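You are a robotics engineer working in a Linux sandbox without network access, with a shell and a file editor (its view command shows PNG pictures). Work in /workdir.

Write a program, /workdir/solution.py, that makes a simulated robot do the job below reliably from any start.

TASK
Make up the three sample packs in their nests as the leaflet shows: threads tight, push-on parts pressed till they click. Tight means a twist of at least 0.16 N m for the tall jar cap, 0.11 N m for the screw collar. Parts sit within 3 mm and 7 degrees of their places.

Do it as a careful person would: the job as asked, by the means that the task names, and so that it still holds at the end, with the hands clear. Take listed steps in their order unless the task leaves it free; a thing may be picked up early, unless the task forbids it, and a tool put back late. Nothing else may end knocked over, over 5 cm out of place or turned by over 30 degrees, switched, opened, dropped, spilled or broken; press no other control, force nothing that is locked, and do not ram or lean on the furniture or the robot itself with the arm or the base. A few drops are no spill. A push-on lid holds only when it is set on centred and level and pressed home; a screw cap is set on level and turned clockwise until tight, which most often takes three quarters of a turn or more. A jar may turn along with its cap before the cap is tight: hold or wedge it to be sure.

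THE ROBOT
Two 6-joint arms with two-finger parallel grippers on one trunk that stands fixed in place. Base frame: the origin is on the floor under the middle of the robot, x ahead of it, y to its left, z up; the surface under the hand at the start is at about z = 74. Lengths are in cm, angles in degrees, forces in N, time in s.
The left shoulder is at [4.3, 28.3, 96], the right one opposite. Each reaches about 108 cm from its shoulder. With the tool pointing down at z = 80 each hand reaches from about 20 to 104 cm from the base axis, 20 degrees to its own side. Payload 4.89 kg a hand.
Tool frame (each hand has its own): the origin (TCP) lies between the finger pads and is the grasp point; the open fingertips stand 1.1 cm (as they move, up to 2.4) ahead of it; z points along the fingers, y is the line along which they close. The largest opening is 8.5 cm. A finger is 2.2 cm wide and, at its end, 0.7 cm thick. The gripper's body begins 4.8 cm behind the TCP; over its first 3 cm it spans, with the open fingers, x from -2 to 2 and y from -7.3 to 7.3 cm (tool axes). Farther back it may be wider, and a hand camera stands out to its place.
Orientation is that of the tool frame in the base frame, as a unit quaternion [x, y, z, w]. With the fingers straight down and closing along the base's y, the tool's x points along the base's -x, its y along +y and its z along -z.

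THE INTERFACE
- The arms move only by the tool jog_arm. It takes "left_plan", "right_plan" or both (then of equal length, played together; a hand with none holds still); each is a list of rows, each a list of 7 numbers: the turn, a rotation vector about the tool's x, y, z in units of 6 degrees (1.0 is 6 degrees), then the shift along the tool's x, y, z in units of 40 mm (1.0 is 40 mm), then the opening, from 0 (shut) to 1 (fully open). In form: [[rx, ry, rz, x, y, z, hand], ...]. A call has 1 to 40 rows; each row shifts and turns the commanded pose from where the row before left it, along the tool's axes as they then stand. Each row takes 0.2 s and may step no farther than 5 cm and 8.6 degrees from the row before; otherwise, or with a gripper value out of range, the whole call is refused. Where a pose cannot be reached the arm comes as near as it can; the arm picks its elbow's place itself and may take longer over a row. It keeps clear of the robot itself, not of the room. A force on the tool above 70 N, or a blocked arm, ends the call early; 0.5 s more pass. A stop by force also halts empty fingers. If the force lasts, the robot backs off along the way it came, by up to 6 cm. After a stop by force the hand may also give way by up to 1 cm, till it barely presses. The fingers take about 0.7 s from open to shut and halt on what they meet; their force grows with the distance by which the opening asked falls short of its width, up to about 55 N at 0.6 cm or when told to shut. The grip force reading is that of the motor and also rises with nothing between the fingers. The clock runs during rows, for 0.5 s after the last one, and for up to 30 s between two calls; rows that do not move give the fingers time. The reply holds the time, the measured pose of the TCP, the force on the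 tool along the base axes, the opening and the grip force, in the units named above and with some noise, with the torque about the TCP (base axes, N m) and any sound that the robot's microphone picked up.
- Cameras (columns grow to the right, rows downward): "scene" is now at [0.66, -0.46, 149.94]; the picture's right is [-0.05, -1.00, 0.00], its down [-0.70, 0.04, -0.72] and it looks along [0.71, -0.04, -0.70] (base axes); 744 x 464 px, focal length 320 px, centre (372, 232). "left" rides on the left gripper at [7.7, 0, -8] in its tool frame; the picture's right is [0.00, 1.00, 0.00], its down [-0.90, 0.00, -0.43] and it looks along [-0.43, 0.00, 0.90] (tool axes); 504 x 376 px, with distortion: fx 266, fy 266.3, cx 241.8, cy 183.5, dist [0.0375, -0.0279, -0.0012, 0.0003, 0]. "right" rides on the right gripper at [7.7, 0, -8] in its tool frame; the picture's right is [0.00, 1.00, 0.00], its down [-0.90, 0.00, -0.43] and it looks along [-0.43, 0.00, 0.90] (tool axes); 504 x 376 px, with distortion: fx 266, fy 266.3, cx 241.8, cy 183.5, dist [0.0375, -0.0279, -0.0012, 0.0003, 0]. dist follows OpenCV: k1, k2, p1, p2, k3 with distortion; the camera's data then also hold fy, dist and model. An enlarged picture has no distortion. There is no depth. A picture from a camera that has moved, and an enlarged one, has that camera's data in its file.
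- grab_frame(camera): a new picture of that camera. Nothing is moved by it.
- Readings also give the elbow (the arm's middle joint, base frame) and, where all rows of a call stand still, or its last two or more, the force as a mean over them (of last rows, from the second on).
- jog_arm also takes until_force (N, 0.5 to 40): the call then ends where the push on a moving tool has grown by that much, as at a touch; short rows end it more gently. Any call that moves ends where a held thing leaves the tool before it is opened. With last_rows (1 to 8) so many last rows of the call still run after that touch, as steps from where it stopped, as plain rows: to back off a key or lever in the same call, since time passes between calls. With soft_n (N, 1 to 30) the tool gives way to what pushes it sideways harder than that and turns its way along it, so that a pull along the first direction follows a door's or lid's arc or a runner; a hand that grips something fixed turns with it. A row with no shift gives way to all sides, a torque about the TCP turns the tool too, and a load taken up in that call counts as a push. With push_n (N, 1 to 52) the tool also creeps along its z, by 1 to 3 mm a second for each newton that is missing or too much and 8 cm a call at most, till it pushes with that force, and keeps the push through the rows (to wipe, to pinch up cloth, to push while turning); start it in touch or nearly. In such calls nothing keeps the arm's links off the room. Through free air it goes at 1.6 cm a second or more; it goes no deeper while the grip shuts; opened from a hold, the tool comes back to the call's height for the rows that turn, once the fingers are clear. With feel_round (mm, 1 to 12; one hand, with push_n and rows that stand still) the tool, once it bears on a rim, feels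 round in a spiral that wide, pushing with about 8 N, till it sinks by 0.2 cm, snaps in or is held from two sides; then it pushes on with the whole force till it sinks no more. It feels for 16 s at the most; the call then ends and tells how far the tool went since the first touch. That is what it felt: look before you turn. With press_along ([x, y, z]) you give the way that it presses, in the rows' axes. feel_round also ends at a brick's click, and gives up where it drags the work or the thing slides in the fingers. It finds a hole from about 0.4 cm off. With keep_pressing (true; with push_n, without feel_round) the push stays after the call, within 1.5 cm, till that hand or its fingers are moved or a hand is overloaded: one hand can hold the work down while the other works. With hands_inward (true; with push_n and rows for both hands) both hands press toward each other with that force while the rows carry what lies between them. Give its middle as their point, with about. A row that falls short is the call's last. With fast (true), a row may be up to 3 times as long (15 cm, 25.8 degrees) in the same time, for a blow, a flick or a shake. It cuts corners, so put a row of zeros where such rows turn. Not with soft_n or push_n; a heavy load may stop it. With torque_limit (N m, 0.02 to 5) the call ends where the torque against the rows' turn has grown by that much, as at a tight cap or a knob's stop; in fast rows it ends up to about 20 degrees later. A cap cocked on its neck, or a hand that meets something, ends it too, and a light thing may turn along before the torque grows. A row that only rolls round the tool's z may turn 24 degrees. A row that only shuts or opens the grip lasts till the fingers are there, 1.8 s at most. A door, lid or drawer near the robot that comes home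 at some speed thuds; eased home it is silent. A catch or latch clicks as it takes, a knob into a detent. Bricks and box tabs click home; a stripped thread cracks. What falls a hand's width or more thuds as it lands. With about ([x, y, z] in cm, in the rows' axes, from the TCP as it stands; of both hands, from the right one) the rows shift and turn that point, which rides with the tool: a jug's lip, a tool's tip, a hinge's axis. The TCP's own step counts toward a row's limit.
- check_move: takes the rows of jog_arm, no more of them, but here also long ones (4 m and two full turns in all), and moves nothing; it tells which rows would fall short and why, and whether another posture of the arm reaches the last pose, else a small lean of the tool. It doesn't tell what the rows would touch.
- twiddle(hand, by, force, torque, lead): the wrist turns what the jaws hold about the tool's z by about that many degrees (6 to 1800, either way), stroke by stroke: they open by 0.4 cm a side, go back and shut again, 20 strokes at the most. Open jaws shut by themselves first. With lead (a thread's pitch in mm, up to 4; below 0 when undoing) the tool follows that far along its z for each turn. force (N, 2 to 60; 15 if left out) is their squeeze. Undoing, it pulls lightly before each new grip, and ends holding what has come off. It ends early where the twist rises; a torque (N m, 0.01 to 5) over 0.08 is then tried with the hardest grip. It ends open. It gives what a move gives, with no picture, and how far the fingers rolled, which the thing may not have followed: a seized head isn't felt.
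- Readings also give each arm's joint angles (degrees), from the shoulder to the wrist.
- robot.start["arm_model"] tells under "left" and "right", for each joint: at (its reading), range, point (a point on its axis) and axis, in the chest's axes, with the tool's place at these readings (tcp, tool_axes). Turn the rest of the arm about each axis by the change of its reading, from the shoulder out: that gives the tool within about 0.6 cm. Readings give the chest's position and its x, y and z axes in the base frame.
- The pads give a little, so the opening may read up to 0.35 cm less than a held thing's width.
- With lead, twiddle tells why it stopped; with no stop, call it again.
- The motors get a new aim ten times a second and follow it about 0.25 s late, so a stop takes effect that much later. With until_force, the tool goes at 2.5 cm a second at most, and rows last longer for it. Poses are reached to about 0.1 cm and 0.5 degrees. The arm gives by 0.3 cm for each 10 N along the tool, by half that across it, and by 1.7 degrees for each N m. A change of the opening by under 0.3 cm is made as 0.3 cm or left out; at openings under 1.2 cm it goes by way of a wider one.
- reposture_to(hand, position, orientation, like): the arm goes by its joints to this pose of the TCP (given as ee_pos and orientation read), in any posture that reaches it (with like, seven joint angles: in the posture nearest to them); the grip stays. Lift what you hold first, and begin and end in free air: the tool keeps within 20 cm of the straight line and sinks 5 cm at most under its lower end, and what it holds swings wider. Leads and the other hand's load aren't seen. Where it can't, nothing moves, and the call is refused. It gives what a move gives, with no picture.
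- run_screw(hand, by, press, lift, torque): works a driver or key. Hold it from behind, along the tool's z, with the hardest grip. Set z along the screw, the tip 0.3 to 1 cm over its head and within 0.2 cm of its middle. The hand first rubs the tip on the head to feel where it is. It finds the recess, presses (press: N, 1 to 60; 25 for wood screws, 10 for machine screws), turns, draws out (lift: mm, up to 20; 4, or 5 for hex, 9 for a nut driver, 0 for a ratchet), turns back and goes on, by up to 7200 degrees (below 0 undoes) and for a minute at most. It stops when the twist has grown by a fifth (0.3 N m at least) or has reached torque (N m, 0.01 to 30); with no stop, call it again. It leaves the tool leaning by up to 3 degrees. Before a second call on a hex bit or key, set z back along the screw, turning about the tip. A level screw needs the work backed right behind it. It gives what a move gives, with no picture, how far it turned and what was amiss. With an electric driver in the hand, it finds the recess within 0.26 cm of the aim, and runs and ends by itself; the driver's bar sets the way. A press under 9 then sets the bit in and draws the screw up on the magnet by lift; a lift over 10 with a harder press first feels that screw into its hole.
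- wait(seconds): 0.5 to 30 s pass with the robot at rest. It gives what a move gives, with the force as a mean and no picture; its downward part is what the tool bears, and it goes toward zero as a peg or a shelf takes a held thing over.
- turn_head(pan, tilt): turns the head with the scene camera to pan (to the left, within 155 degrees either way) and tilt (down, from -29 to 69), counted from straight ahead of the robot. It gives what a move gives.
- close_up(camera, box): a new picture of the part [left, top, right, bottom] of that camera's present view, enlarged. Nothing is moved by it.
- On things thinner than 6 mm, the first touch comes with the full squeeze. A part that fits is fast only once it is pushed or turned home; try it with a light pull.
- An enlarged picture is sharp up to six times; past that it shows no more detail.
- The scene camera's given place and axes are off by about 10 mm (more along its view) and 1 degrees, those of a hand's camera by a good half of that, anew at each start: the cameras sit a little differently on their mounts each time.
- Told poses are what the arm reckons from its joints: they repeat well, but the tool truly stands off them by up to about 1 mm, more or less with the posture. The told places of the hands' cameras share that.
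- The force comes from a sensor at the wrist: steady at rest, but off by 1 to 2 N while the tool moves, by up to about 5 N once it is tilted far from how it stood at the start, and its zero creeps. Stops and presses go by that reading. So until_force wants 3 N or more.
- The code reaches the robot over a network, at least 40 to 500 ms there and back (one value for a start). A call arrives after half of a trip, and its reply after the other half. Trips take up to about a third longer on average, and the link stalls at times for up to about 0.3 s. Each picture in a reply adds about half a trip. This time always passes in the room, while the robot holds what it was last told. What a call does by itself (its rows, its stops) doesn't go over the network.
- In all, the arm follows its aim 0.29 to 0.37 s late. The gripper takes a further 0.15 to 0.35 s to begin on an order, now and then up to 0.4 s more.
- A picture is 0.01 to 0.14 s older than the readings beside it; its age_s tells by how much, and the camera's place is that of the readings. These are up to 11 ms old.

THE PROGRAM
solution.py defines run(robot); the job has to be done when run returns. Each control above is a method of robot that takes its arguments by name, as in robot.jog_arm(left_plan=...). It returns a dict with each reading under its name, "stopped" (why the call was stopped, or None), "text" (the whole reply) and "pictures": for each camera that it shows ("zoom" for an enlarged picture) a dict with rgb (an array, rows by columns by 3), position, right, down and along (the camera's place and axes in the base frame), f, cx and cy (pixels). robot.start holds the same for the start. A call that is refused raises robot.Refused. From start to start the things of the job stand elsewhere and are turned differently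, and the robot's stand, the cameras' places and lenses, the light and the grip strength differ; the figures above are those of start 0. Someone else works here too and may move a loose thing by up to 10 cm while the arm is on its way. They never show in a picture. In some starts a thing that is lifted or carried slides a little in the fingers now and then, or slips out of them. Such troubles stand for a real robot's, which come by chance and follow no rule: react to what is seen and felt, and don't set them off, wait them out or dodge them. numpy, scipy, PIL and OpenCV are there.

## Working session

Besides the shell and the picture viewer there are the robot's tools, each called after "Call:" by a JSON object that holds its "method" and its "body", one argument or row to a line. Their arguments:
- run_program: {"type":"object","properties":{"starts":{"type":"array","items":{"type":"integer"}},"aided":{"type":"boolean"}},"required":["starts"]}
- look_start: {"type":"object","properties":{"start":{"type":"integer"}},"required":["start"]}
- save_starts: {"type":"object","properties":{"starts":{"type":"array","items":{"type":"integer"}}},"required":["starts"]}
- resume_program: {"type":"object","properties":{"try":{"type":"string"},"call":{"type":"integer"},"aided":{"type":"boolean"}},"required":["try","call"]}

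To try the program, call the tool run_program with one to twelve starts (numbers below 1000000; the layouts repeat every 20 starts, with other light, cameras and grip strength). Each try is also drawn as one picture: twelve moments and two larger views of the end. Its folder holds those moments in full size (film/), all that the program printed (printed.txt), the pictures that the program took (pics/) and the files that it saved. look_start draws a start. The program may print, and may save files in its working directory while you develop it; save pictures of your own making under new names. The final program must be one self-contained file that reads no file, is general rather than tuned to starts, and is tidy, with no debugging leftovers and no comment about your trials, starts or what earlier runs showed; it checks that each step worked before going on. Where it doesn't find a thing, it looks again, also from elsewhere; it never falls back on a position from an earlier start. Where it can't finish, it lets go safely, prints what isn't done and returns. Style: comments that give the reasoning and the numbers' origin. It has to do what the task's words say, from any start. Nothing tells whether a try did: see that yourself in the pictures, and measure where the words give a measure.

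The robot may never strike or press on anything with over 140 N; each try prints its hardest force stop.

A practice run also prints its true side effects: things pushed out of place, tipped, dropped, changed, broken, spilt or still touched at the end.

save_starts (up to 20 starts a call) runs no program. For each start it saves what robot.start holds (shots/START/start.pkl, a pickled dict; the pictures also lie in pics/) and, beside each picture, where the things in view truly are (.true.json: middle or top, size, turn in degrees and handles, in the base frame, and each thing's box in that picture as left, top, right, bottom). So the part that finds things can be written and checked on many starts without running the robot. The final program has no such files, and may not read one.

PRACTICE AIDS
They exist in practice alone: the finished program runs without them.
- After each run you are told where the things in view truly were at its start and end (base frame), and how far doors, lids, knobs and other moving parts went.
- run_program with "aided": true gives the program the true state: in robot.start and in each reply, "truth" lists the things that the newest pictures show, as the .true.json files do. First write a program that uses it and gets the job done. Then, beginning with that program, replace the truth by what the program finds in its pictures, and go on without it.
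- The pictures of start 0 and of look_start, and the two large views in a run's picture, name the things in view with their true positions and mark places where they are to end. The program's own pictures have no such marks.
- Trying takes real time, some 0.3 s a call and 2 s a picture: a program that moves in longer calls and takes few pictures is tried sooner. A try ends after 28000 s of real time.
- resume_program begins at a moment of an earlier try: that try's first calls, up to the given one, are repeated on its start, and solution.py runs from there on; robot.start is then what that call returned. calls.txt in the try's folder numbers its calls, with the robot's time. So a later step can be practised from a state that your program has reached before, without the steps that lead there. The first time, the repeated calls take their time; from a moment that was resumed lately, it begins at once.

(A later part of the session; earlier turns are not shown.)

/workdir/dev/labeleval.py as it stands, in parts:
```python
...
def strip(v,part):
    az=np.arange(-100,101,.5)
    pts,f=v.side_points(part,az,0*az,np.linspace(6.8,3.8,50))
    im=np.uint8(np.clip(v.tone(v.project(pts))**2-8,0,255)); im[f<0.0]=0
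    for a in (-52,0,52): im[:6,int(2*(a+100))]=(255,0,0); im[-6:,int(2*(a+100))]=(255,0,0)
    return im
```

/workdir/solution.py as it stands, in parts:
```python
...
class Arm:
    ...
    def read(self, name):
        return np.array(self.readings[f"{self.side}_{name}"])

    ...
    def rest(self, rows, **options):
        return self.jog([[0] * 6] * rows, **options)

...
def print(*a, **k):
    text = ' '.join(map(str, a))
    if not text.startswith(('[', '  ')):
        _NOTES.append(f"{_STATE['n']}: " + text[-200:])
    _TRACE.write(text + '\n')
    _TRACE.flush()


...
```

Call:
{"method": "run_program", "body": {
  "starts": [800000,800101,800202,800303,800404,800505,800606,800707,800808,800909,801010,801111],
  "aided": true
}}

```text
start 800000: the program ran to its end; ended at 702 s after 386 calls; force stops 0; side effects: none; picture: runs/049_start800000/film.png
truly, at the start (base frame, cm): square jar middle [65.2, -4.5, 76.3], turned -47.0 degrees; refill pod middle [73.9, 32.5, 76.2], turned -28.0 degrees; sealing disc middle [97.5, 39.3, 75.0], turned -149.0 degrees; square bottle middle [94.3, -22.4, 78.0], turned 22.0 degrees; dip tube pump middle [82.9, -17.6, 79.2], turned -65.0 degrees; airless barrel middle [79.3, -39.3, 77.9], turned 155.0 degrees; follower piston middle [69.5, -13.6, 74.8], turned 4.0 degrees; tall jar cap middle [60.9, 15.8, 75.5], turned 42.0 degrees; screw collar middle [59.8, -22.7, 74.9], turned 29.0 degrees; spout head middle [86.2, -32.6, 75.0], turned 25.0 degrees; airless pump middle [72.5, -45.2, 75.8], turned 143.0 degrees; airless actuator middle [90.5, 40.5, 74.8], turned 143.0 degrees; blue overcap middle [85.5, 32.0, 75.5], turned 84.0 degrees; dip tube stand middle [82.9, -17.6, 77.6], turned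 -65.0 degrees
truly, at the end (base frame, cm): square jar middle [78.5, 9.6, 77.7], turned -92.0 degrees; refill pod middle [78.5, 9.6, 78.2], turned -47.0 degrees; sealing disc middle [78.5, 9.6, 80.7], turned -166.0 degrees; square bottle middle [78.5, 1.0, 79.4], turned -92.0 degrees; dip tube pump middle [78.5, 1.0, 81.4], turned -53.0 degrees; airless barrel middle [78.5, -7.6, 79.3], turned -90.0 degrees; follower piston middle [78.5, -7.6, 76.6], turned 37.0 degrees; tall jar cap middle [78.5, 9.6, 80.7], turned -129.0 degrees; screw collar middle [78.5, 1.0, 83.0], turned 49.0 degrees; spout head middle [77.7, 1.0, 86.0], turned -91.0 degrees; airless pump middle [78.5, -7.6, 84.1], turned 173.0 degrees; airless actuator middle [78.5, -7.6, 85.9], turned 113.0 degrees; blue overcap middle [78.5, -7.6, 85.8], turned 54.0 degrees
385: all three packs are made up
386: TRUE END: all in place

start 800101: the program ran to its end; ended at 811 s after 396 calls; force stops 0; side effects: none; picture: runs/049_start800101/film.png
truly, at the start (base frame, cm): square jar middle [52.4, 20.0, 76.3], turned -69.0 degrees; refill pod middle [76.3, -8.8, 76.2], turned 98.0 degrees; sealing disc middle [50.6, 37.5, 75.0], turned -171.0 degrees; square bottle middle [46.5, -50.6, 78.0], turned 17.0 degrees; dip tube pump middle [81.5, -35.2, 79.2], turned -116.0 degrees; airless barrel middle [38.4, -32.2, 77.9], turned -135.0 degrees; follower piston middle [69.5, -42.5, 74.8], turned -136.0 degrees; tall jar cap middle [66.6, 13.8, 75.5], turned 99.0 degrees; screw collar middle [72.7, -18.5, 74.9], turned -65.0 degrees; spout head middle [62.8, -36.7, 75.0], turned -122.0 degrees; airless pump middle [61.7, -43.6, 75.8], turned -118.0 degrees; airless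 actuator middle [67.4, 22.2, 74.8], turned -137.0 degrees; blue overcap middle [67.9, 39.0, 75.5], turned 173.0 degrees; leaflet middle [91.9, -8.4, 87.3], turned -89.0 degrees; dip tube stand middle [81.5, -35.2, 77.6], turned -116.0 degrees; approved bin middle [93.2, -63.0, 77.7], turned -92.0 degrees
truly, at the end (base frame, cm): square jar middle [63.5, -0.4, 77.7], turned -91.0 degrees; refill pod middle [63.5, -0.5, 78.2], turned 114.0 degrees; square bottle middle [63.5, -9.0, 79.4], turned -90.0 degrees; dip tube pump middle [63.5, -8.9, 81.4], turned -100.0 degrees; airless barrel middle [63.5, -17.7, 79.3], turned -90.0 degrees; tall jar cap middle [63.5, -0.4, 80.7], turned -89.0 degrees; screw collar middle [63.5, -9.0, 83.0], turned -41.0 degrees; spout head middle [62.7, -8.9, 86.0], turned -89.0 degrees; airless pump middle [63.5, -17.7, 84.1], turned -102.0 degrees; airless actuator middle [63.5, -17.7, 85.9], turned -167.0 degrees; blue overcap middle [63.5, -17.7, 85.8], turned 128.0 degrees
71: trying again: the square bottle has slipped
395: all three packs are made up
396: TRUE END: all in place

start 800202: the program ran to its end; ended at 722 s after 388 calls; force stops 0; side effects: none; picture: runs/049_start800202/film.png
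truly, at the start (base frame, cm): square jar middle [52.3, 42.1, 76.3], turned -100.0 degrees; refill pod middle [83.6, 45.2, 76.2], turned 175.0 degrees; sealing disc middle [63.1, 16.7, 75.0], turned 114.0 degrees; square bottle middle [70.5, -15.5, 78.0], turned 174.0 degrees; dip tube pump middle [81.9, -22.9, 79.2], turned -85.0 degrees; airless barrel middle [74.2, -41.8, 77.9], turned -127.0 degrees; follower piston middle [52.2, -5.7, 74.8], turned -21.0 degrees; tall jar cap middle [71.0, 45.7, 75.5], turned 64.0 degrees; screw collar middle [69.8, -35.0, 74.9], turned -115.0 degrees; spout head middle [61.2, -4.5, 75.0], turned 18.0 degrees; airless pump middle [86.2, -33.5, 75.8], turned -3.0 degrees; airless actuator middle [65.8, 32.6, 74.8], turned 79.0 degrees; blue overcap middle [80.8, 57.2, 75.5], turned -36.0 degrees; dip tube stand middle [81.9, -22.9, 77.6], turned -85.0 degrees
truly, at the end (base frame, cm): square jar middle [73.5, 14.6, 77.7], turned -92.0 degrees; refill pod middle [73.5, 14.6, 78.2], turned 157.0 degrees; sealing disc middle [73.5, 14.6, 80.8], turned 113.0 degrees; square bottle middle [73.5, 6.0, 79.4], turned -92.0 degrees; dip tube pump middle [73.5, 6.0, 81.4], turned -61.0 degrees; airless barrel middle [73.5, -2.6, 79.3], turned -92.0 degrees; tall jar cap middle [73.5, 14.6, 80.7], turned -137.0 degrees; screw collar middle [73.5, 6.0, 83.0], turned -77.0 degrees; spout head middle [72.7, 6.0, 86.0], turned -89.0 degrees; airless pump middle [73.5, -2.6, 84.1], turned 11.0 degrees; airless actuator middle [73.5, -2.6, 85.9], turned 49.0 degrees; blue overcap middle [73.5, -2.6, 85.8], turned -81.0 degrees
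267: trying again: the tall jar cap is not where it was
387: all three packs are made up
388: TRUE END: all in place

start 800303: the program ran to its end; ended at 767 s after 425 calls; force stops 0; side effects: none; picture: runs/049_start800303/film.png
truly, at the start (base frame, cm): square jar middle [87.8, 27.8, 76.3], turned 150.0 degrees; refill pod middle [53.3, -7.5, 76.2], turned 10.0 degrees; sealing disc middle [75.6, 15.4, 75.0], turned -35.0 degrees; square bottle middle [54.8, -35.7, 78.0], turned 40.0 degrees; dip tube pump middle [78.0, -39.9, 79.2], turned -51.0 degrees; airless barrel middle [87.6, -33.1, 77.9], turned 179.0 degrees; follower piston middle [87.7, -55.8, 74.8], turned -163.0 degrees; tall jar cap middle [62.6, 33.6, 75.5], turned -24.0 degrees; screw collar middle [64.5, -8.3, 74.9], turned -172.0 degrees; spout head middle [64.6, -1.9, 75.0], turned 11.0 degrees; airless pump middle [81.0, -48.5, 75.8], turned 60.0 degrees; airless actuator middle [59.4, -5.3, 74.8], turned -73.0 degrees; blue overcap middle [80.9, -12.4, 75.5], turned -177.0 degrees; dip tube stand middle [78.0, -39.9, 77.6], turned -51.0 degrees
truly, at the end (base frame, cm): square jar middle [73.5, -0.4, 77.7], turned -92.0 degrees; refill pod middle [73.5, -0.4, 78.2], turned 8.0 degrees; sealing disc middle [73.5, -0.4, 80.8], turned -52.0 degrees; square bottle middle [73.5, -9.0, 79.4], turned -92.0 degrees; airless barrel middle [73.5, -17.6, 79.3], turned -91.0 degrees; tall jar cap middle [73.5, -0.4, 80.7], turned 135.0 degrees; screw collar middle [73.5, -9.0, 83.0], turned -168.0 degrees; spout head middle [72.7, -9.0, 86.0], turned -90.0 degrees; airless pump middle [73.5, -17.6, 84.1], turned 75.0 degrees; airless actuator middle [73.5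, -17.6, 85.9], turned -90.0 degrees; blue overcap middle [73.5, -17.6, 85.8], turned 168.0 degrees
143: trying again: the follower piston has slipped
424: all three packs are made up
425: TRUE END: all in place

start 800404: the program ran to its end; ended at 716 s after 392 calls; force stops 0; side effects: none; picture: runs/049_start800404/film.png
truly, at the start (base frame, cm): square jar middle [70.6, 26.1, 76.3], turned -109.0 degrees; refill pod middle [74.9, 11.3, 76.2], turned -89.0 degrees; sealing disc middle [81.8, 30.0, 75.0], turned 102.0 degrees; square bottle middle [64.4, -56.3, 78.0], turned -147.0 degrees; dip tube pump middle [82.5, -40.1, 79.2], turned -109.0 degrees; airless barrel middle [51.3, -45.2, 77.9], turned 150.0 degrees; follower piston middle [73.3, -28.8, 74.8], turned -138.0 degrees; tall jar cap middle [54.8, -4.1, 75.5], turned 19.0 degrees; screw collar middle [75.5, -10.7, 74.9], turned 159.0 degrees; spout head middle [73.5, -35.6, 75.0], turned -164.0 degrees; airless pump middle [58.2, -20.7, 75.8], turned 61.0 degrees; airless actuator middle [61.0, 35.1, 74.8], turned 56.0 degrees; blue overcap middle [48.8, 11.6, 75.5], turned -14.0 degrees
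truly, at the end (base frame, cm): square jar middle [68.5, -0.4, 77.7], turned -92.0 degrees; refill pod middle [68.5, -0.4, 78.2], turned -97.0 degrees; square bottle middle [68.5, -9.0, 79.4], turned -92.0 degrees; dip tube pump middle [68.5, -9.0, 81.4], turned -115.0 degrees; airless barrel middle [68.5, -17.6, 79.3], turned -91.0 degrees; follower piston middle [68.5, -17.6, 76.6], turned -147.0 degrees; tall jar cap middle [68.5, -0.4, 80.7], turned -155.0 degrees; screw collar middle [68.5, -9.0, 83.0], turned 166.0 degrees; spout head middle [67.7, -9.0, 86.0], turned -90.0 degrees; airless pump middle [68.5, -17.6, 84.1], turned 61.0 degrees; airless actuator middle [68.5, -17.6, 85.9], turned 10.0 degrees; blue overcap middle [68.5, -17.6, 85.8], turned -29.0 degrees
391: all three packs are made up
392: TRUE END: all in place

start 800505: the program ran to its end; ended at 741 s after 380 calls; force stops 0; side effects: none; picture: runs/049_start800505/film.png
truly, at the start (base frame, cm): square jar middle [45.1, -0.4, 76.3], turned 57.0 degrees; refill pod middle [73.3, 41.2, 76.2], turned -80.0 degrees; sealing disc middle [54.0, 11.9, 75.0], turned 112.0 degrees; square bottle middle [71.4, -14.7, 78.0], turned -55.0 degrees; dip tube pump middle [66.7, -36.9, 79.2], turned -101.0 degrees; airless barrel middle [50.5, -52.7, 77.9], turned 172.0 degrees; follower piston middle [74.5, -25.9, 74.8], turned -137.0 degrees; tall jar cap middle [71.4, 7.7, 75.5], turned 149.0 degrees; screw collar middle [60.5, -54.2, 74.9], turned -21.0 degrees; spout head middle [62.4, -46.3, 75.0], turned -142.0 degrees; airless pump middle [68.6, -28.3, 75.8], turned -159.0 degrees; airless actuator middle [58.3, 22.7, 74.8], turned -130.0 degrees; blue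 overcap middle [73.2, 30.1, 75.5], turned -107.0 degrees; dip tube stand middle [66.7, -36.9, 77.6], turned -101.0 degrees; leaflet middle [89.0, -6.8, 87.3], turned -91.0 degrees
truly, at the end (base frame, cm): square jar middle [63.5, -0.4, 77.7], turned -91.0 degrees; refill pod middle [63.5, -0.4, 78.2], turned -110.0 degrees; sealing disc middle [63.5, -0.5, 80.8], turned 96.0 degrees; square bottle middle [63.5, -9.0, 79.4], turned -91.0 degrees; dip tube pump middle [63.5, -9.0, 81.4], turned -73.0 degrees; airless barrel middle [63.5, -17.6, 79.3], turned -89.0 degrees; follower piston middle [63.5, -17.6, 76.6], turned -124.0 degrees; tall jar cap middle [63.5, -0.4, 80.7], turned -55.0 degrees; screw collar middle [63.5, -9.0, 83.0], turned 31.0 degrees; spout head middle [62.6, -9.0, 86.0], turned -89.0 degrees; airless pump middle [63.5, -17.6, 84.1], turned -144.0 degrees; airless actuator middle [63.5, -17.6, 85.9], turned -162.0 degrees; blue overcap middle [63.5, -17.6, 85.8], turned -152.0 degrees
379: all three packs are made up
380: TRUE END: all in place

start 800606: the program ran to its end; ended at 782 s after 398 calls; force stops 0; side effects: none; picture: runs/049_start800606/film.png
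truly, at the start (base frame, cm): square jar middle [60.5, 26.8, 76.3], turned -36.0 degrees; refill pod middle [64.4, 14.1, 76.2], turned -43.0 degrees; sealing disc middle [76.0, 31.0, 75.0], turned 163.0 degrees; square bottle middle [62.2, -29.8, 78.0], turned -127.0 degrees; dip tube pump middle [70.7, -38.1, 79.2], turned -84.0 degrees; airless barrel middle [53.3, -49.6, 77.9], turned -82.0 degrees; follower piston middle [56.4, -44.1, 74.8], turned 30.0 degrees; tall jar cap middle [46.9, 10.7, 75.5], turned -88.0 degrees; screw collar middle [69.9, -20.7, 74.9], turned 121.0 degrees; spout head middle [69.6, -14.7, 75.0], turned 118.0 degrees; airless pump middle [52.9, -38.4, 75.8], turned -89.0 degrees; airless actuator middle [73.4, 22.0, 74.8], turned 174.0 degrees; blue overcap middle [43.3, -11.1, 75.5], turned -136.0 degrees; dip tube stand middle [70.7, -38.1, 77.6], turned -84.0 degrees; leaflet middle [85.9, -10.3, 87.3], turned -84.0 degrees; approved bin middle [88.2, -63.0, 77.7], turned -92.0 degrees
truly, at the end (base frame, cm): square jar middle [58.5, -0.4, 77.7], turned -92.0 degrees; refill pod middle [58.5, -0.4, 78.2], turned -60.0 degrees; sealing disc middle [58.5, -0.4, 80.8], turned 132.0 degrees; square bottle middle [58.5, -9.0, 79.4], turned -90.0 degrees; dip tube pump middle [58.5, -9.0, 81.4], turned -55.0 degrees; airless barrel middle [58.5, -17.6, 79.3], turned -91.0 degrees; tall jar cap middle [58.5, -0.4, 80.7], turned 83.0 degrees; screw collar middle [58.5, -9.0, 83.0], turned 144.0 degrees; spout head middle [57.6, -9.0, 86.0], turned -90.0 degrees; airless pump middle [58.5, -17.6, 84.1], turned -75.0 degrees; airless actuator middle [58.5, -17.6, 85.9], turned 143.0 degrees; blue overcap middle [58.5, -17.6, 85.8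], turned -136.0 degrees
397: all three packs are made up
398: TRUE END: all in place

start 800707: the program ran to its end; ended at 781 s after 411 calls; force stops 0; side effects: none; picture: runs/049_start800707/film.png
truly, at the start (base frame, cm): square jar middle [54.8, -0.9, 76.3], turned 152.0 degrees; refill pod middle [73.3, 24.0, 76.2], turned 155.0 degrees; sealing disc middle [83.6, 31.3, 75.0], turned 153.0 degrees; square bottle middle [51.2, -28.9, 78.0], turned -177.0 degrees; dip tube pump middle [70.4, -20.7, 79.2], turned -70.0 degrees; airless barrel middle [94.6, -30.9, 77.9], turned 127.0 degrees; follower piston middle [84.0, -45.6, 74.8], turned 55.0 degrees; tall jar cap middle [83.4, 42.8, 75.5], turned -178.0 degrees; screw collar middle [77.6, -18.6, 74.9], turned 40.0 degrees; spout head middle [81.0, -8.5, 75.0], turned 55.0 degrees; airless pump middle [55.9, -10.2, 75.8], turned -160.0 degrees; airless actuator middle [76.6, 6.2, 74.8], turned -126.0 degrees; blue overcap middle [61.2, 34.6, 75.5], turned -69.0 degrees; dip tube stand middle [70.4, -20.7, 77.6], turned -70.0 degrees
truly, at the end (base frame, cm): square jar middle [68.5, 9.6, 77.7], turned -91.0 degrees; refill pod middle [68.5, 9.6, 78.2], turned 138.0 degrees; sealing disc middle [68.5, 9.6, 80.7], turned 137.0 degrees; square bottle middle [68.5, 1.0, 79.4], turned -92.0 degrees; dip tube pump middle [68.5, 1.0, 81.4], turned -58.0 degrees; airless barrel middle [68.5, -7.6, 79.3], turned -90.0 degrees; tall jar cap middle [68.5, 9.6, 80.7], turned -22.0 degrees; screw collar middle [68.5, 1.0, 83.0], turned 63.0 degrees; spout head middle [67.7, 1.0, 86.0], turned -90.0 degrees; airless pump middle [68.5, -7.6, 84.1], turned -160.0 degrees; airless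 actuator middle [68.5, -7.6, 85.9], turned -141.0 degrees; blue overcap middle [68.5, -7.6, 85.8], turned -99.0 degrees
410: all three packs are made up
411: TRUE END: all in place

start 800808: the program ran to its end; ended at 957 s after 484 calls; force stops 0; side effects: none; picture: runs/049_start800808/film.png
truly, at the start (base frame, cm): square jar middle [68.4, 38.6, 76.3], turned -98.0 degrees; refill pod middle [51.4, -2.6, 76.2], turned -58.0 degrees; sealing disc middle [51.1, 18.4, 75.0], turned 149.0 degrees; square bottle middle [76.6, -25.8, 78.0], turned 2.0 degrees; dip tube pump middle [74.0, -16.8, 79.2], turned -113.0 degrees; airless barrel middle [48.4, -39.4, 77.9], turned -143.0 degrees; follower piston middle [64.4, -35.6, 74.8], turned 124.0 degrees; tall jar cap middle [79.7, 27.3, 75.5], turned 100.0 degrees; screw collar middle [66.3, -44.8, 74.9], turned 96.0 degrees; spout head middle [74.9, -33.0, 75.0], turned 155.0 degrees; airless pump middle [47.6, -25.5, 75.8], turned -52.0 degrees; airless actuator middle [74.8, 9.5, 74.8], turned 34.0 degrees; blue overcap middle [55.8, 37.4, 75.5], turned 41.0 degrees; dip tube stand middle [74.0, -16.8, 77.6], turned -113.0 degrees; approved bin middle [93.2, -48.0, 77.7], turned -92.0 degrees; leaflet middle [92.5, -1.9, 87.3], turned -92.0 degrees
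truly, at the end (base frame, cm): square jar middle [63.5, 14.6, 77.7], turned -92.0 degrees; refill pod middle [63.5, 14.6, 78.2], turned -45.0 degrees; sealing disc middle [63.5, 14.6, 80.8], turned 147.0 degrees; square bottle middle [63.5, 6.0, 79.4], turned -90.0 degrees; dip tube pump middle [63.6, 6.0, 81.4], turned -93.0 degrees; airless barrel middle [63.5, -2.6, 79.3], turned -90.0 degrees; tall jar cap middle [63.5, 14.6, 80.7], turned -87.0 degrees; screw collar middle [63.5, 6.0, 83.0], turned 149.0 degrees; spout head middle [62.7, 6.0, 86.0], turned -91.0 degrees; airless pump middle [63.5, -2.6, 84.1], turned -35.0 degrees; airless actuator middle [63.5, -2.6, 85.9], turned 13.0 degrees; blue overcap middle [63.5, -2.6, 85.8], turned 5.0 degrees
144: trying again: the follower piston has slipped
483: all three packs are made up
484: TRUE END: all in place

start 800909: the program ran to its end; ended at 847 s after 417 calls; force stops 0; side effects: none; picture: runs/049_start800909/film.png
truly, at the start (base frame, cm): square jar middle [82.1, 14.3, 76.3], turned 175.0 degrees; refill pod middle [63.0, -3.2, 76.2], turned 64.0 degrees; sealing disc middle [66.9, 7.0, 75.0], turned 162.0 degrees; square bottle middle [59.5, -45.7, 78.0], turned 42.0 degrees; dip tube pump middle [74.7, -30.7, 79.2], turned -74.0 degrees; airless barrel middle [56.7, -33.1, 77.9], turned -139.0 degrees; follower piston middle [58.8, -24.4, 74.8], turned 44.0 degrees; tall jar cap middle [65.6, 17.0, 75.5], turned -38.0 degrees; screw collar middle [82.6, -16.5, 74.9], turned -159.0 degrees; spout head middle [89.0, -39.2, 75.0], turned -74.0 degrees; airless pump middle [63.3, -33.3, 75.8], turned 90.0 degrees; airless actuator middle [76.3, 22.1, 74.8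], turned -96.0 degrees; blue overcap middle [77.1, 37.1, 75.5], turned 158.0 degrees; dip tube stand middle [74.7, -30.7, 77.6], turned -74.0 degrees
truly, at the end (base frame, cm): square jar middle [73.5, -0.4, 77.7], turned -92.0 degrees; refill pod middle [73.5, -0.4, 78.2], turned 64.0 degrees; sealing disc middle [73.5, -0.4, 80.7], turned 160.0 degrees; square bottle middle [73.5, -9.0, 79.4], turned -92.0 degrees; airless barrel middle [73.5, -17.6, 79.3], turned -91.0 degrees; follower piston middle [73.6, -17.6, 76.6], turned 48.0 degrees; tall jar cap middle [73.5, -0.4, 80.7], turned 134.0 degrees; screw collar middle [73.5, -9.0, 83.0], turned -146.0 degrees; spout head middle [72.7, -9.0, 86.0], turned -90.0 degrees; airless pump middle [73.5, -17.6, 84.1], turned 105.0 degrees; airless actuator middle [73.5, -17.6, 85.9], turned -142.0 degrees; blue overcap middle [73.5, -17.6, 85.8], turned 114.0 degrees
416: all three packs are made up
417: TRUE END: all in place

start 801010: the program ran to its end; ended at 846 s after 398 calls; force stops 0; side effects: none; picture: runs/049_start801010/film.png
truly, at the start (base frame, cm): square jar middle [73.7, -11.4, 76.3], turned -16.0 degrees; refill pod middle [48.0, -18.7, 76.2], turned 168.0 degrees; sealing disc middle [50.0, 1.3, 75.0], turned 146.0 degrees; square bottle middle [58.1, -55.8, 78.0], turned -42.0 degrees; dip tube pump middle [75.3, -35.1, 79.2], turned -93.0 degrees; airless barrel middle [75.3, -52.0, 77.9], turned -37.0 degrees; follower piston middle [54.4, -26.4, 74.8], turned 84.0 degrees; tall jar cap middle [64.7, 32.8, 75.5], turned -129.0 degrees; screw collar middle [62.5, -31.5, 74.9], turned 7.0 degrees; spout head middle [55.4, -17.0, 75.0], turned 96.0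 degrees; airless pump middle [40.7, -40.7, 75.8], turned 16.0 degrees; airless actuator middle [73.4, -4.1, 74.8], turned 26.0 degrees; blue overcap middle [77.3, 24.6, 75.5], turned 133.0 degrees; dip tube stand middle [75.3, -35.1, 77.6], turned -93.0 degrees; approved bin middle [93.2, -63.0, 77.7], turned -92.0 degrees
truly, at the end (base frame, cm): square jar middle [63.5, -0.4, 77.7], turned -92.0 degrees; refill pod middle [63.5, -0.4, 78.2], turned -178.0 degrees; sealing disc middle [63.5, -0.4, 80.8], turned 144.0 degrees; square bottle middle [63.5, -9.0, 79.4], turned -92.0 degrees; dip tube pump middle [63.5, -8.9, 81.4], turned -85.0 degrees; airless barrel middle [63.5, -17.6, 79.3], turned -91.0 degrees; follower piston middle [63.5, -17.6, 76.6], turned 92.0 degrees; tall jar cap middle [63.5, -0.4, 80.7], turned 30.0 degrees; screw collar middle [63.5, -9.0, 83.0], turned 26.0 degrees; spout head middle [62.6, -9.0, 86.0], turned -89.0 degrees; airless pump middle [63.5, -17.6, 84.1], turned 45.0 degrees; airless actuator middle [63.5, -17.6, 85.9], turned 24.0 degrees; blue overcap middle [63.5, -17.6, 85.8], turned 102.0 degrees
397: all three packs are made up
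398: TRUE END: all in place

start 801111: the program ran to its end; ended at 2363 s after 811 calls; force stops 0; side effects: sp top on the floor; picture: runs/049_start801111/film.png
truly, at the start (base frame, cm): square jar middle [57.7, 22.3, 76.3], turned -172.0 degrees; refill pod middle [80.9, -6.5, 76.2], turned -80.0 degrees; sealing disc middle [79.3, 12.5, 75.0], turned 60.0 degrees; square bottle middle [52.3, 4.0, 78.0], turned -148.0 degrees; dip tube pump middle [71.6, -19.7, 79.2], turned -78.0 degrees; airless barrel middle [81.7, -31.7, 77.9], turned 151.0 degrees; follower piston middle [59.6, -22.7, 74.8], turned -115.0 degrees; tall jar cap middle [70.0, 55.9, 75.5], turned 25.0 degrees; screw collar middle [73.7, -40.8, 74.9], turned -128.0 degrees; spout head middle [57.0, -38.8, 75.0], turned -159.0 degrees; airless pump middle [56.5, -11.5, 75.8], turned 99.0 degrees; airless actuator middle [70.3, 36.9, 74.8], turned 61.0 degrees; blue overcap middle [68.0, 30.1, 75.5], turned 28.0 degrees; dip tube stand middle [71.6, -19.7, 77.6], turned -78.0 degrees
truly, at the end (base frame, cm): square jar middle [68.5, 14.6, 77.7], turned -92.0 degrees; refill pod middle [68.5, 14.5, 78.2], turned -67.0 degrees; sealing disc middle [68.5, 14.5, 80.7], turned 55.0 degrees; square bottle middle [68.5, 6.0, 79.4], turned -92.0 degrees; dip tube pump middle [68.5, 6.0, 81.4], turned -42.0 degrees; airless barrel middle [68.5, -2.6, 79.3], turned -90.0 degrees; tall jar cap middle [68.5, 14.6, 80.7], turned -176.0 degrees; screw collar middle [68.5, 6.0, 83.0], turned -90.0 degrees; spout head middle [67.6, 6.0, 86.0], turned -90.0 degrees; airless actuator middle [70.3, 36.9, 74.8], turned 61.0 degrees; blue overcap middle [68.0, 30.1, 75.5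], turned 28.0 degrees
262: trying again: the airless pump has slipped
325: trying again: the airless pump is nowhere to be seen
380: trying again: the airless pump is nowhere to be seen
436: trying again: the airless pump is nowhere to be seen
495: trying again: the airless pump is nowhere to be seen
631: trying again: the airless pump is nowhere to be seen
687: trying again: the airless pump is nowhere to be seen
749: trying again: the airless pump is nowhere to be seen
809: trying again: the airless pump is nowhere to be seen
810: not done: airless pump, airless actuator, blue overcap
811: TRUE END: ['airless pump [111.4, -618.7, 1.7] yaw -79.0 tilt 90', 'airless actuator [70.3, 36.9, 74.8] yaw 61.0 tilt 0', 'blue overcap [68.0, 30.1, 75.5] yaw 28.0 tilt 0']
```

```bash
cd /workdir; sed -n '/=========== airless pump/,+22p' runs/049_start801111/trace.txt | head -30 | cut -c1-210; cat > dev/slips.py <<'E'
"""slips.py RUNGLOB...: every natural slip: where the part left the fingers and where it came to rest."""
exec(open('/workdir/dev/load.py').read())
import re,os
for pat in sys.argv[1:]:
  for d in sorted(glob.glob('/workdir/runs/'+pat)):
    if not os.path.exists(d+'/log.pkl'): continue
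    src=open(d+'/solution.py').read()
    if '\n# ---- dev:' in src: continue
    notes=[l for l in open(d+'/trace.txt') if 'has slipped' in l]
    if not notes: continue
    L=pickle.load(open(d+'/log.pkl','rb'))
    for i,(n,k,r) in enumerate(L):
        if n=='jog_arm' and isinstance(r,dict) and 'left the tool' in (r['stopped'] or ''):
            side='left' if 'left_plan' in k else 'right'
            prev=next(x[2] for x in L[i-1::-1] if isinstance(x[2],dict) and side+'_ee_pos' in x[2])
            if prev[side+'_finger_gap']<0.5: continue
            rows=np.array(k[side+'_plan']); row=int(re.search(r'row (\d+)',r['stopped']).group(1))
            print(d[-15:],i,notes[0][14:-12].strip()[-18:],'from',prev[side+'_ee_pos'],'at',r[side+'_ee_pos'],f'row {row}/{len(rows)} speed',np.round(np.linalg.norm(rows[max(row-4,0):row,3:6],axis=1)*20),'dt %.1f'%(r['time']-prev['time']))
E
export OPENBLAS_NUM_THREADS=1; python3 dev/slips.py '0[2-4]*'
```

```text
[ 252  538.4] fit =========== airless pump
[ 254  543.0]     measure -> share 0.80 moved [ 0.12 -0.02 -0.  ] [ 0.    0.   -0.02]
[ 254  543.0]     measure -> share 0.87 moved [-0.01 -0.02  0.  ] [ 0.   -0.   -0.14]
[ 254  543.0]     measure -> share 0.88 moved [-0.01 -0.02  0.  ] [ 0. -0. -0.]
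[ 254  543.0]   look_round -> True airless pump at [ 56.56 -11.55  75.85] yaw -0 tilt 0 ERR [ 0.06 -0.05  0.05] yaw 171 truetilt 0
[ 254  543.0]   plan -> right final=True pick yaw -0 slant 0 put yaw 15 slant 0 tilt 0 open 5.0 goal [68.54 -2.62 82.2 ]
[ 256  548.0]     measure -> share 0.87 moved [-0.05 -0.01  0.01] [ 0.  0. -0.]
[ 258  552.6]     jog 7 {'until_force': 8} z 77.63 F [-0.4, -1.1, 0.4] Tz 0.01 gap 5.0  
[ 261  558.0]   take -> airless pump at [ 56.51 -11.56  75.86] yaw -0 tilt 0 ERR [ 0.01 -0.06 -0.04] yaw 171 truetilt 0 gap 3.36 hold [-0.02 -0.02  3.49  0.34 -0.34 -0.  ]
[ 262  560.9]   jog 13 {} z 87.96 F [0.2, -0.3, 0.2] Tz -0.01 gap 0.0 stopped in row 10 (right hand): the held thing left the tool; the comm 
trying again: the airless pump has slipped
[ 263  562.7]     jog 4 {} z 91.81 F [-0.6, -0.4, 0.2] Tz -0.02 gap 0.0  ['heard: thud, thud']
[ 265  565.6]     measure -> share 0.22 moved [-0.13 -0.02 -0.35] [ 0.01 -0.88 -0.  ]
[ 265  565.6]     measure -> share 0.22 moved [-0.11 -0.04 -0.14] [-0.64  0.34  0.  ]
[ 265  565.6]     measure -> share 0.14 moved [-0.15 -0.07 -0.28] [-0.74 -0.75 -0.  ]
[ 265  565.6]     measure -> share 0.49 moved [-0.84 -0.36 -0.74] [-9.3  10.23  0.  ]
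[ 265  565.6]     measure -> share 0.45 moved [-0.37 -0.45 -1.02] [-14.79  -1.69   0.  ]
[ 265  565.6]     measure -> share 0.37 moved [-0.53  0.16 -1.61] [7.33 2.06 0.  ]
[ 267  570.7]     measure -> share 0.23 moved [-0.02 -0.02 -0.05] [-0.66 -0.58  0.  ]
[ 267  570.7]     measure -> share 0.23 moved [-0.05 -0.04 -0.11] [-0.18 -0.31  0.  ]
[ 267  570.7]     measure -> share 0.20 moved [-0.11 -0.09 -0.12] [-0.52  0.44  0.  ]
[ 267  570.7]     measure -> share 0.52 moved [-0.38 -0.52 -1.02] [-10.47   5.34  -0.  ]
[ 267  570.7]     measure -> share 0.52 moved [-0.38 -0.54 -1.15] [-10.72   5.03  -0.  ]
[ 573 1512.0] fit =========== airless pump
[ 576 1524.3]   look_round -> False airless pump at [93.68 66.26 75.85] yaw 0 tilt 0 ERR [-17.72 684.96  74.15] yaw -11 truetilt 90
[ 584 1530.3]   measure -> share 0.55 moved [ 0.28 -0.81 -0.  ] [-0.   -0.    0.47]
[ 584 1530.3]   measure -> share 0.45 moved [ 0.5  -0.11  0.  ] [ 0.   -0.    2.19]
[ 584 1530.3]   measure -> share 0.44 moved [-0.56 -0.33 -0.  ] [-0.   -0.    2.48]
[ 584 1530.3]   measure -> share 0.53 moved [0.42 0.15 0.  ] [-0.   0.   5.1]
[ 584 1530.3]   measure -> share 1.00 moved [0.04 0.02 0.  ] [0.   0.   0.01]
uns/021_start17 252 the airless pump from [87.12, -35.54, 77.58] at [78.8, -23.2, 82.08] row 7/16 speed [21. 22. 22. 22.] dt 2.0
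uns/025_start44 68 the square bottle from [64.42, -56.25, 80.82] at [67.25, -23.87, 84.44] row 11/18 speed [22. 22. 22. 22.] dt 3.0
uns/025_start44 187 the square bottle from [82.55, -40.04, 84.09] at [73.71, -20.47, 92.04] row 10/16 speed [21. 21. 21. 24.] dt 2.7
uns/025_start51 101 the airless barrel from [81.71, -31.71, 81.87] at [69.64, -5.02, 86.28] row 26/31 speed [7. 7. 7. 7.] dt 5.8
/042_start10815 106 the airless barrel from [53.22, -44.68, 81.87] at [67.06, -26.33, 84.77] row 25/39 speed [5. 5. 5. 5.] dt 5.8
/042_start11916 48 the square jar from [63.12, -3.95, 78.2] at [66.8, 0.81, 82.48] row 9/22 speed [12.  6.  6.  6.] dt 2.4
s/042_start7509 149 he follower piston from [58.74, -24.42, 77.17] at [69.45, -19.57, 87.23] row 9/14 speed [13. 13. 13. 13.] dt 2.4
/043_start20003 142 he follower piston from [87.68, -55.75, 77.18] at [74.95, -21.23, 87.49] row 15/19 speed [20. 20. 23. 20.] dt 3.9
ns/043_start306 141 he follower piston from [56.32, -44.06, 77.14] at [58.55, -17.65, 87.56] row 13/16 speed [13. 13. 22.  0.] dt 3.3
ns/043_start322 93 the airless barrel from [74.08, -41.73, 81.85] at [73.43, -2.63, 85.98] row 13/16 speed [22. 22. 22.  0.] dt 3.2
ns/043_start322 383 the airless barrel from [60.92, -3.67, 76.87] at [66.13, 0.29, 83.1] row 9/21 speed [7. 8. 9. 7.] dt 2.5
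/045_start60010 121 the airless barrel from [75.27, -51.99, 81.81] at [70.36, -37.95, 83.63] row 8/18 speed [16. 16. 17. 17.] dt 2.6
/045_start60015 144 the dip tube pump from [82.22, -42.67, 84.02] at [82.22, -42.66, 91.82] row 4/16 speed [19. 19.  0.  0.] dt 1.1
/045_start60028 68 the square bottle from [76.46, -25.82, 80.87] at [75.41, -23.07, 88.55] row 5/22 speed [ 0.  0. 19. 19.] dt 1.8
047_start710638 163 he follower piston from [60.99, -24.8, 77.16] at [67.35, -18.64, 84.48] row 8/14 speed [13. 13. 13. 13.] dt 2.2
049_start800101 71 the square bottle from [46.53, -50.65, 80.85] at [59.64, -18.94, 85.09] row 19/27 speed [14. 11. 11. 11.] dt 4.6
049_start800303 143 he follower piston from [87.62, -55.78, 77.16] at [83.0, -43.26, 83.25] row 7/18 speed [21. 23. 21. 13.] dt 2.0
049_start800808 144 he follower piston from [64.41, -35.62, 77.14] at [63.61, -5.51, 87.55] row 12/16 speed [22. 12. 12. 21.] dt 3.1
049_start801111 262 the airless pump from [56.51, -11.57, 77.51] at [68.53, -2.49, 87.96] row 10/13 speed [12. 21. 19.  0.] dt 2.9
```

```bash
cd /workdir; python3 - <<'E'
import pickle
L=pickle.load(open('/workdir/runs/049_start801111/log.pkl','rb'))
for i in range(258,270):
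    n,k,r=L[i]
    if isinstance(r,dict):
        print(i,n,r.get('time'),r.get('right_ee_pos'),r.get('right_finger_gap'),(r.get('stopped') or '')[:90],[l for l in r['text'].split('\n') if 'heard' in l],[(t['centre'],t['tilt']) for t in r.get('truth') or [] if t['name']=='airless pump'])
E
```

```text
258 jog_arm 552.6 [56.57, -11.53, 77.63] 5.0  [] [([56.5, -11.5, 75.8], 0)]
259 jog_arm 554.0 [56.43, -11.6, 77.51] 5.0  [] [([56.5, -11.5, 75.8], 0)]
260 jog_arm 555.4 [56.51, -11.57, 77.5] 5.0  [] [([56.5, -11.5, 75.8], 0)]
261 jog_arm 558.0 [56.51, -11.57, 77.51] 3.36  [] [([56.5, -11.5, 75.9], 0)]
262 jog_arm 560.9 [68.53, -2.49, 87.96] 0.0 stopped in row 10 (right hand): the held thing left the tool; the commanded pose is now th [] [([31.2, -14.5, 76.2], 42)]
263 jog_arm 562.7 [68.5, -2.47, 91.81] 0.0  ['heard: thud, thud'] [([22.4, -133.1, 1.8], 84)]
264 jog_arm 565.6 [65.85, -2.34, 90.08] 8.47  [] [([50.9, -290.3, 1.7], 90)]
265 close_up None None None  [] [([54.3, -308.9, 1.7], 90)]
266 jog_arm 570.7 [66.54, -4.46, 90.13] 8.47  [] [([88.7, -495.9, 1.7], 90)]
267 close_up None None None  [] [([90.5, -505.4, 1.7], 90)]
268 jog_arm 575.8 [67.42, -2.19, 92.91] 8.47  [] [([108.2, -601.2, 1.7], 90)]
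269 close_up None None None  [] [([108.8, -604.5, 1.7], 90)]
```

```bash
cd /workdir; grep -l slipped runs/0{32,33,35,44,46}_*/printed.txt; head -c 0 /dev/null; grep -c "dev" solution.py; for f in runs/049_*/trace.txt; do echo $f $(grep -c "plan ->" $f) $(grep "look_at_seat -> False" $f | wc -l); done
```

```text
2
runs/049_start800000/trace.txt 13 0
runs/049_start800101/trace.txt 14 0
runs/049_start800202/trace.txt 14 0
runs/049_start800303/trace.txt 14 0
runs/049_start800404/trace.txt 13 0
runs/049_start800505/trace.txt 13 0
runs/049_start800606/trace.txt 14 0
runs/049_start800707/trace.txt 14 0
runs/049_start800808/trace.txt 17 1
runs/049_start800909/trace.txt 15 0
runs/049_start801010/trace.txt 13 0
runs/049_start801111/trace.txt 11 1
```

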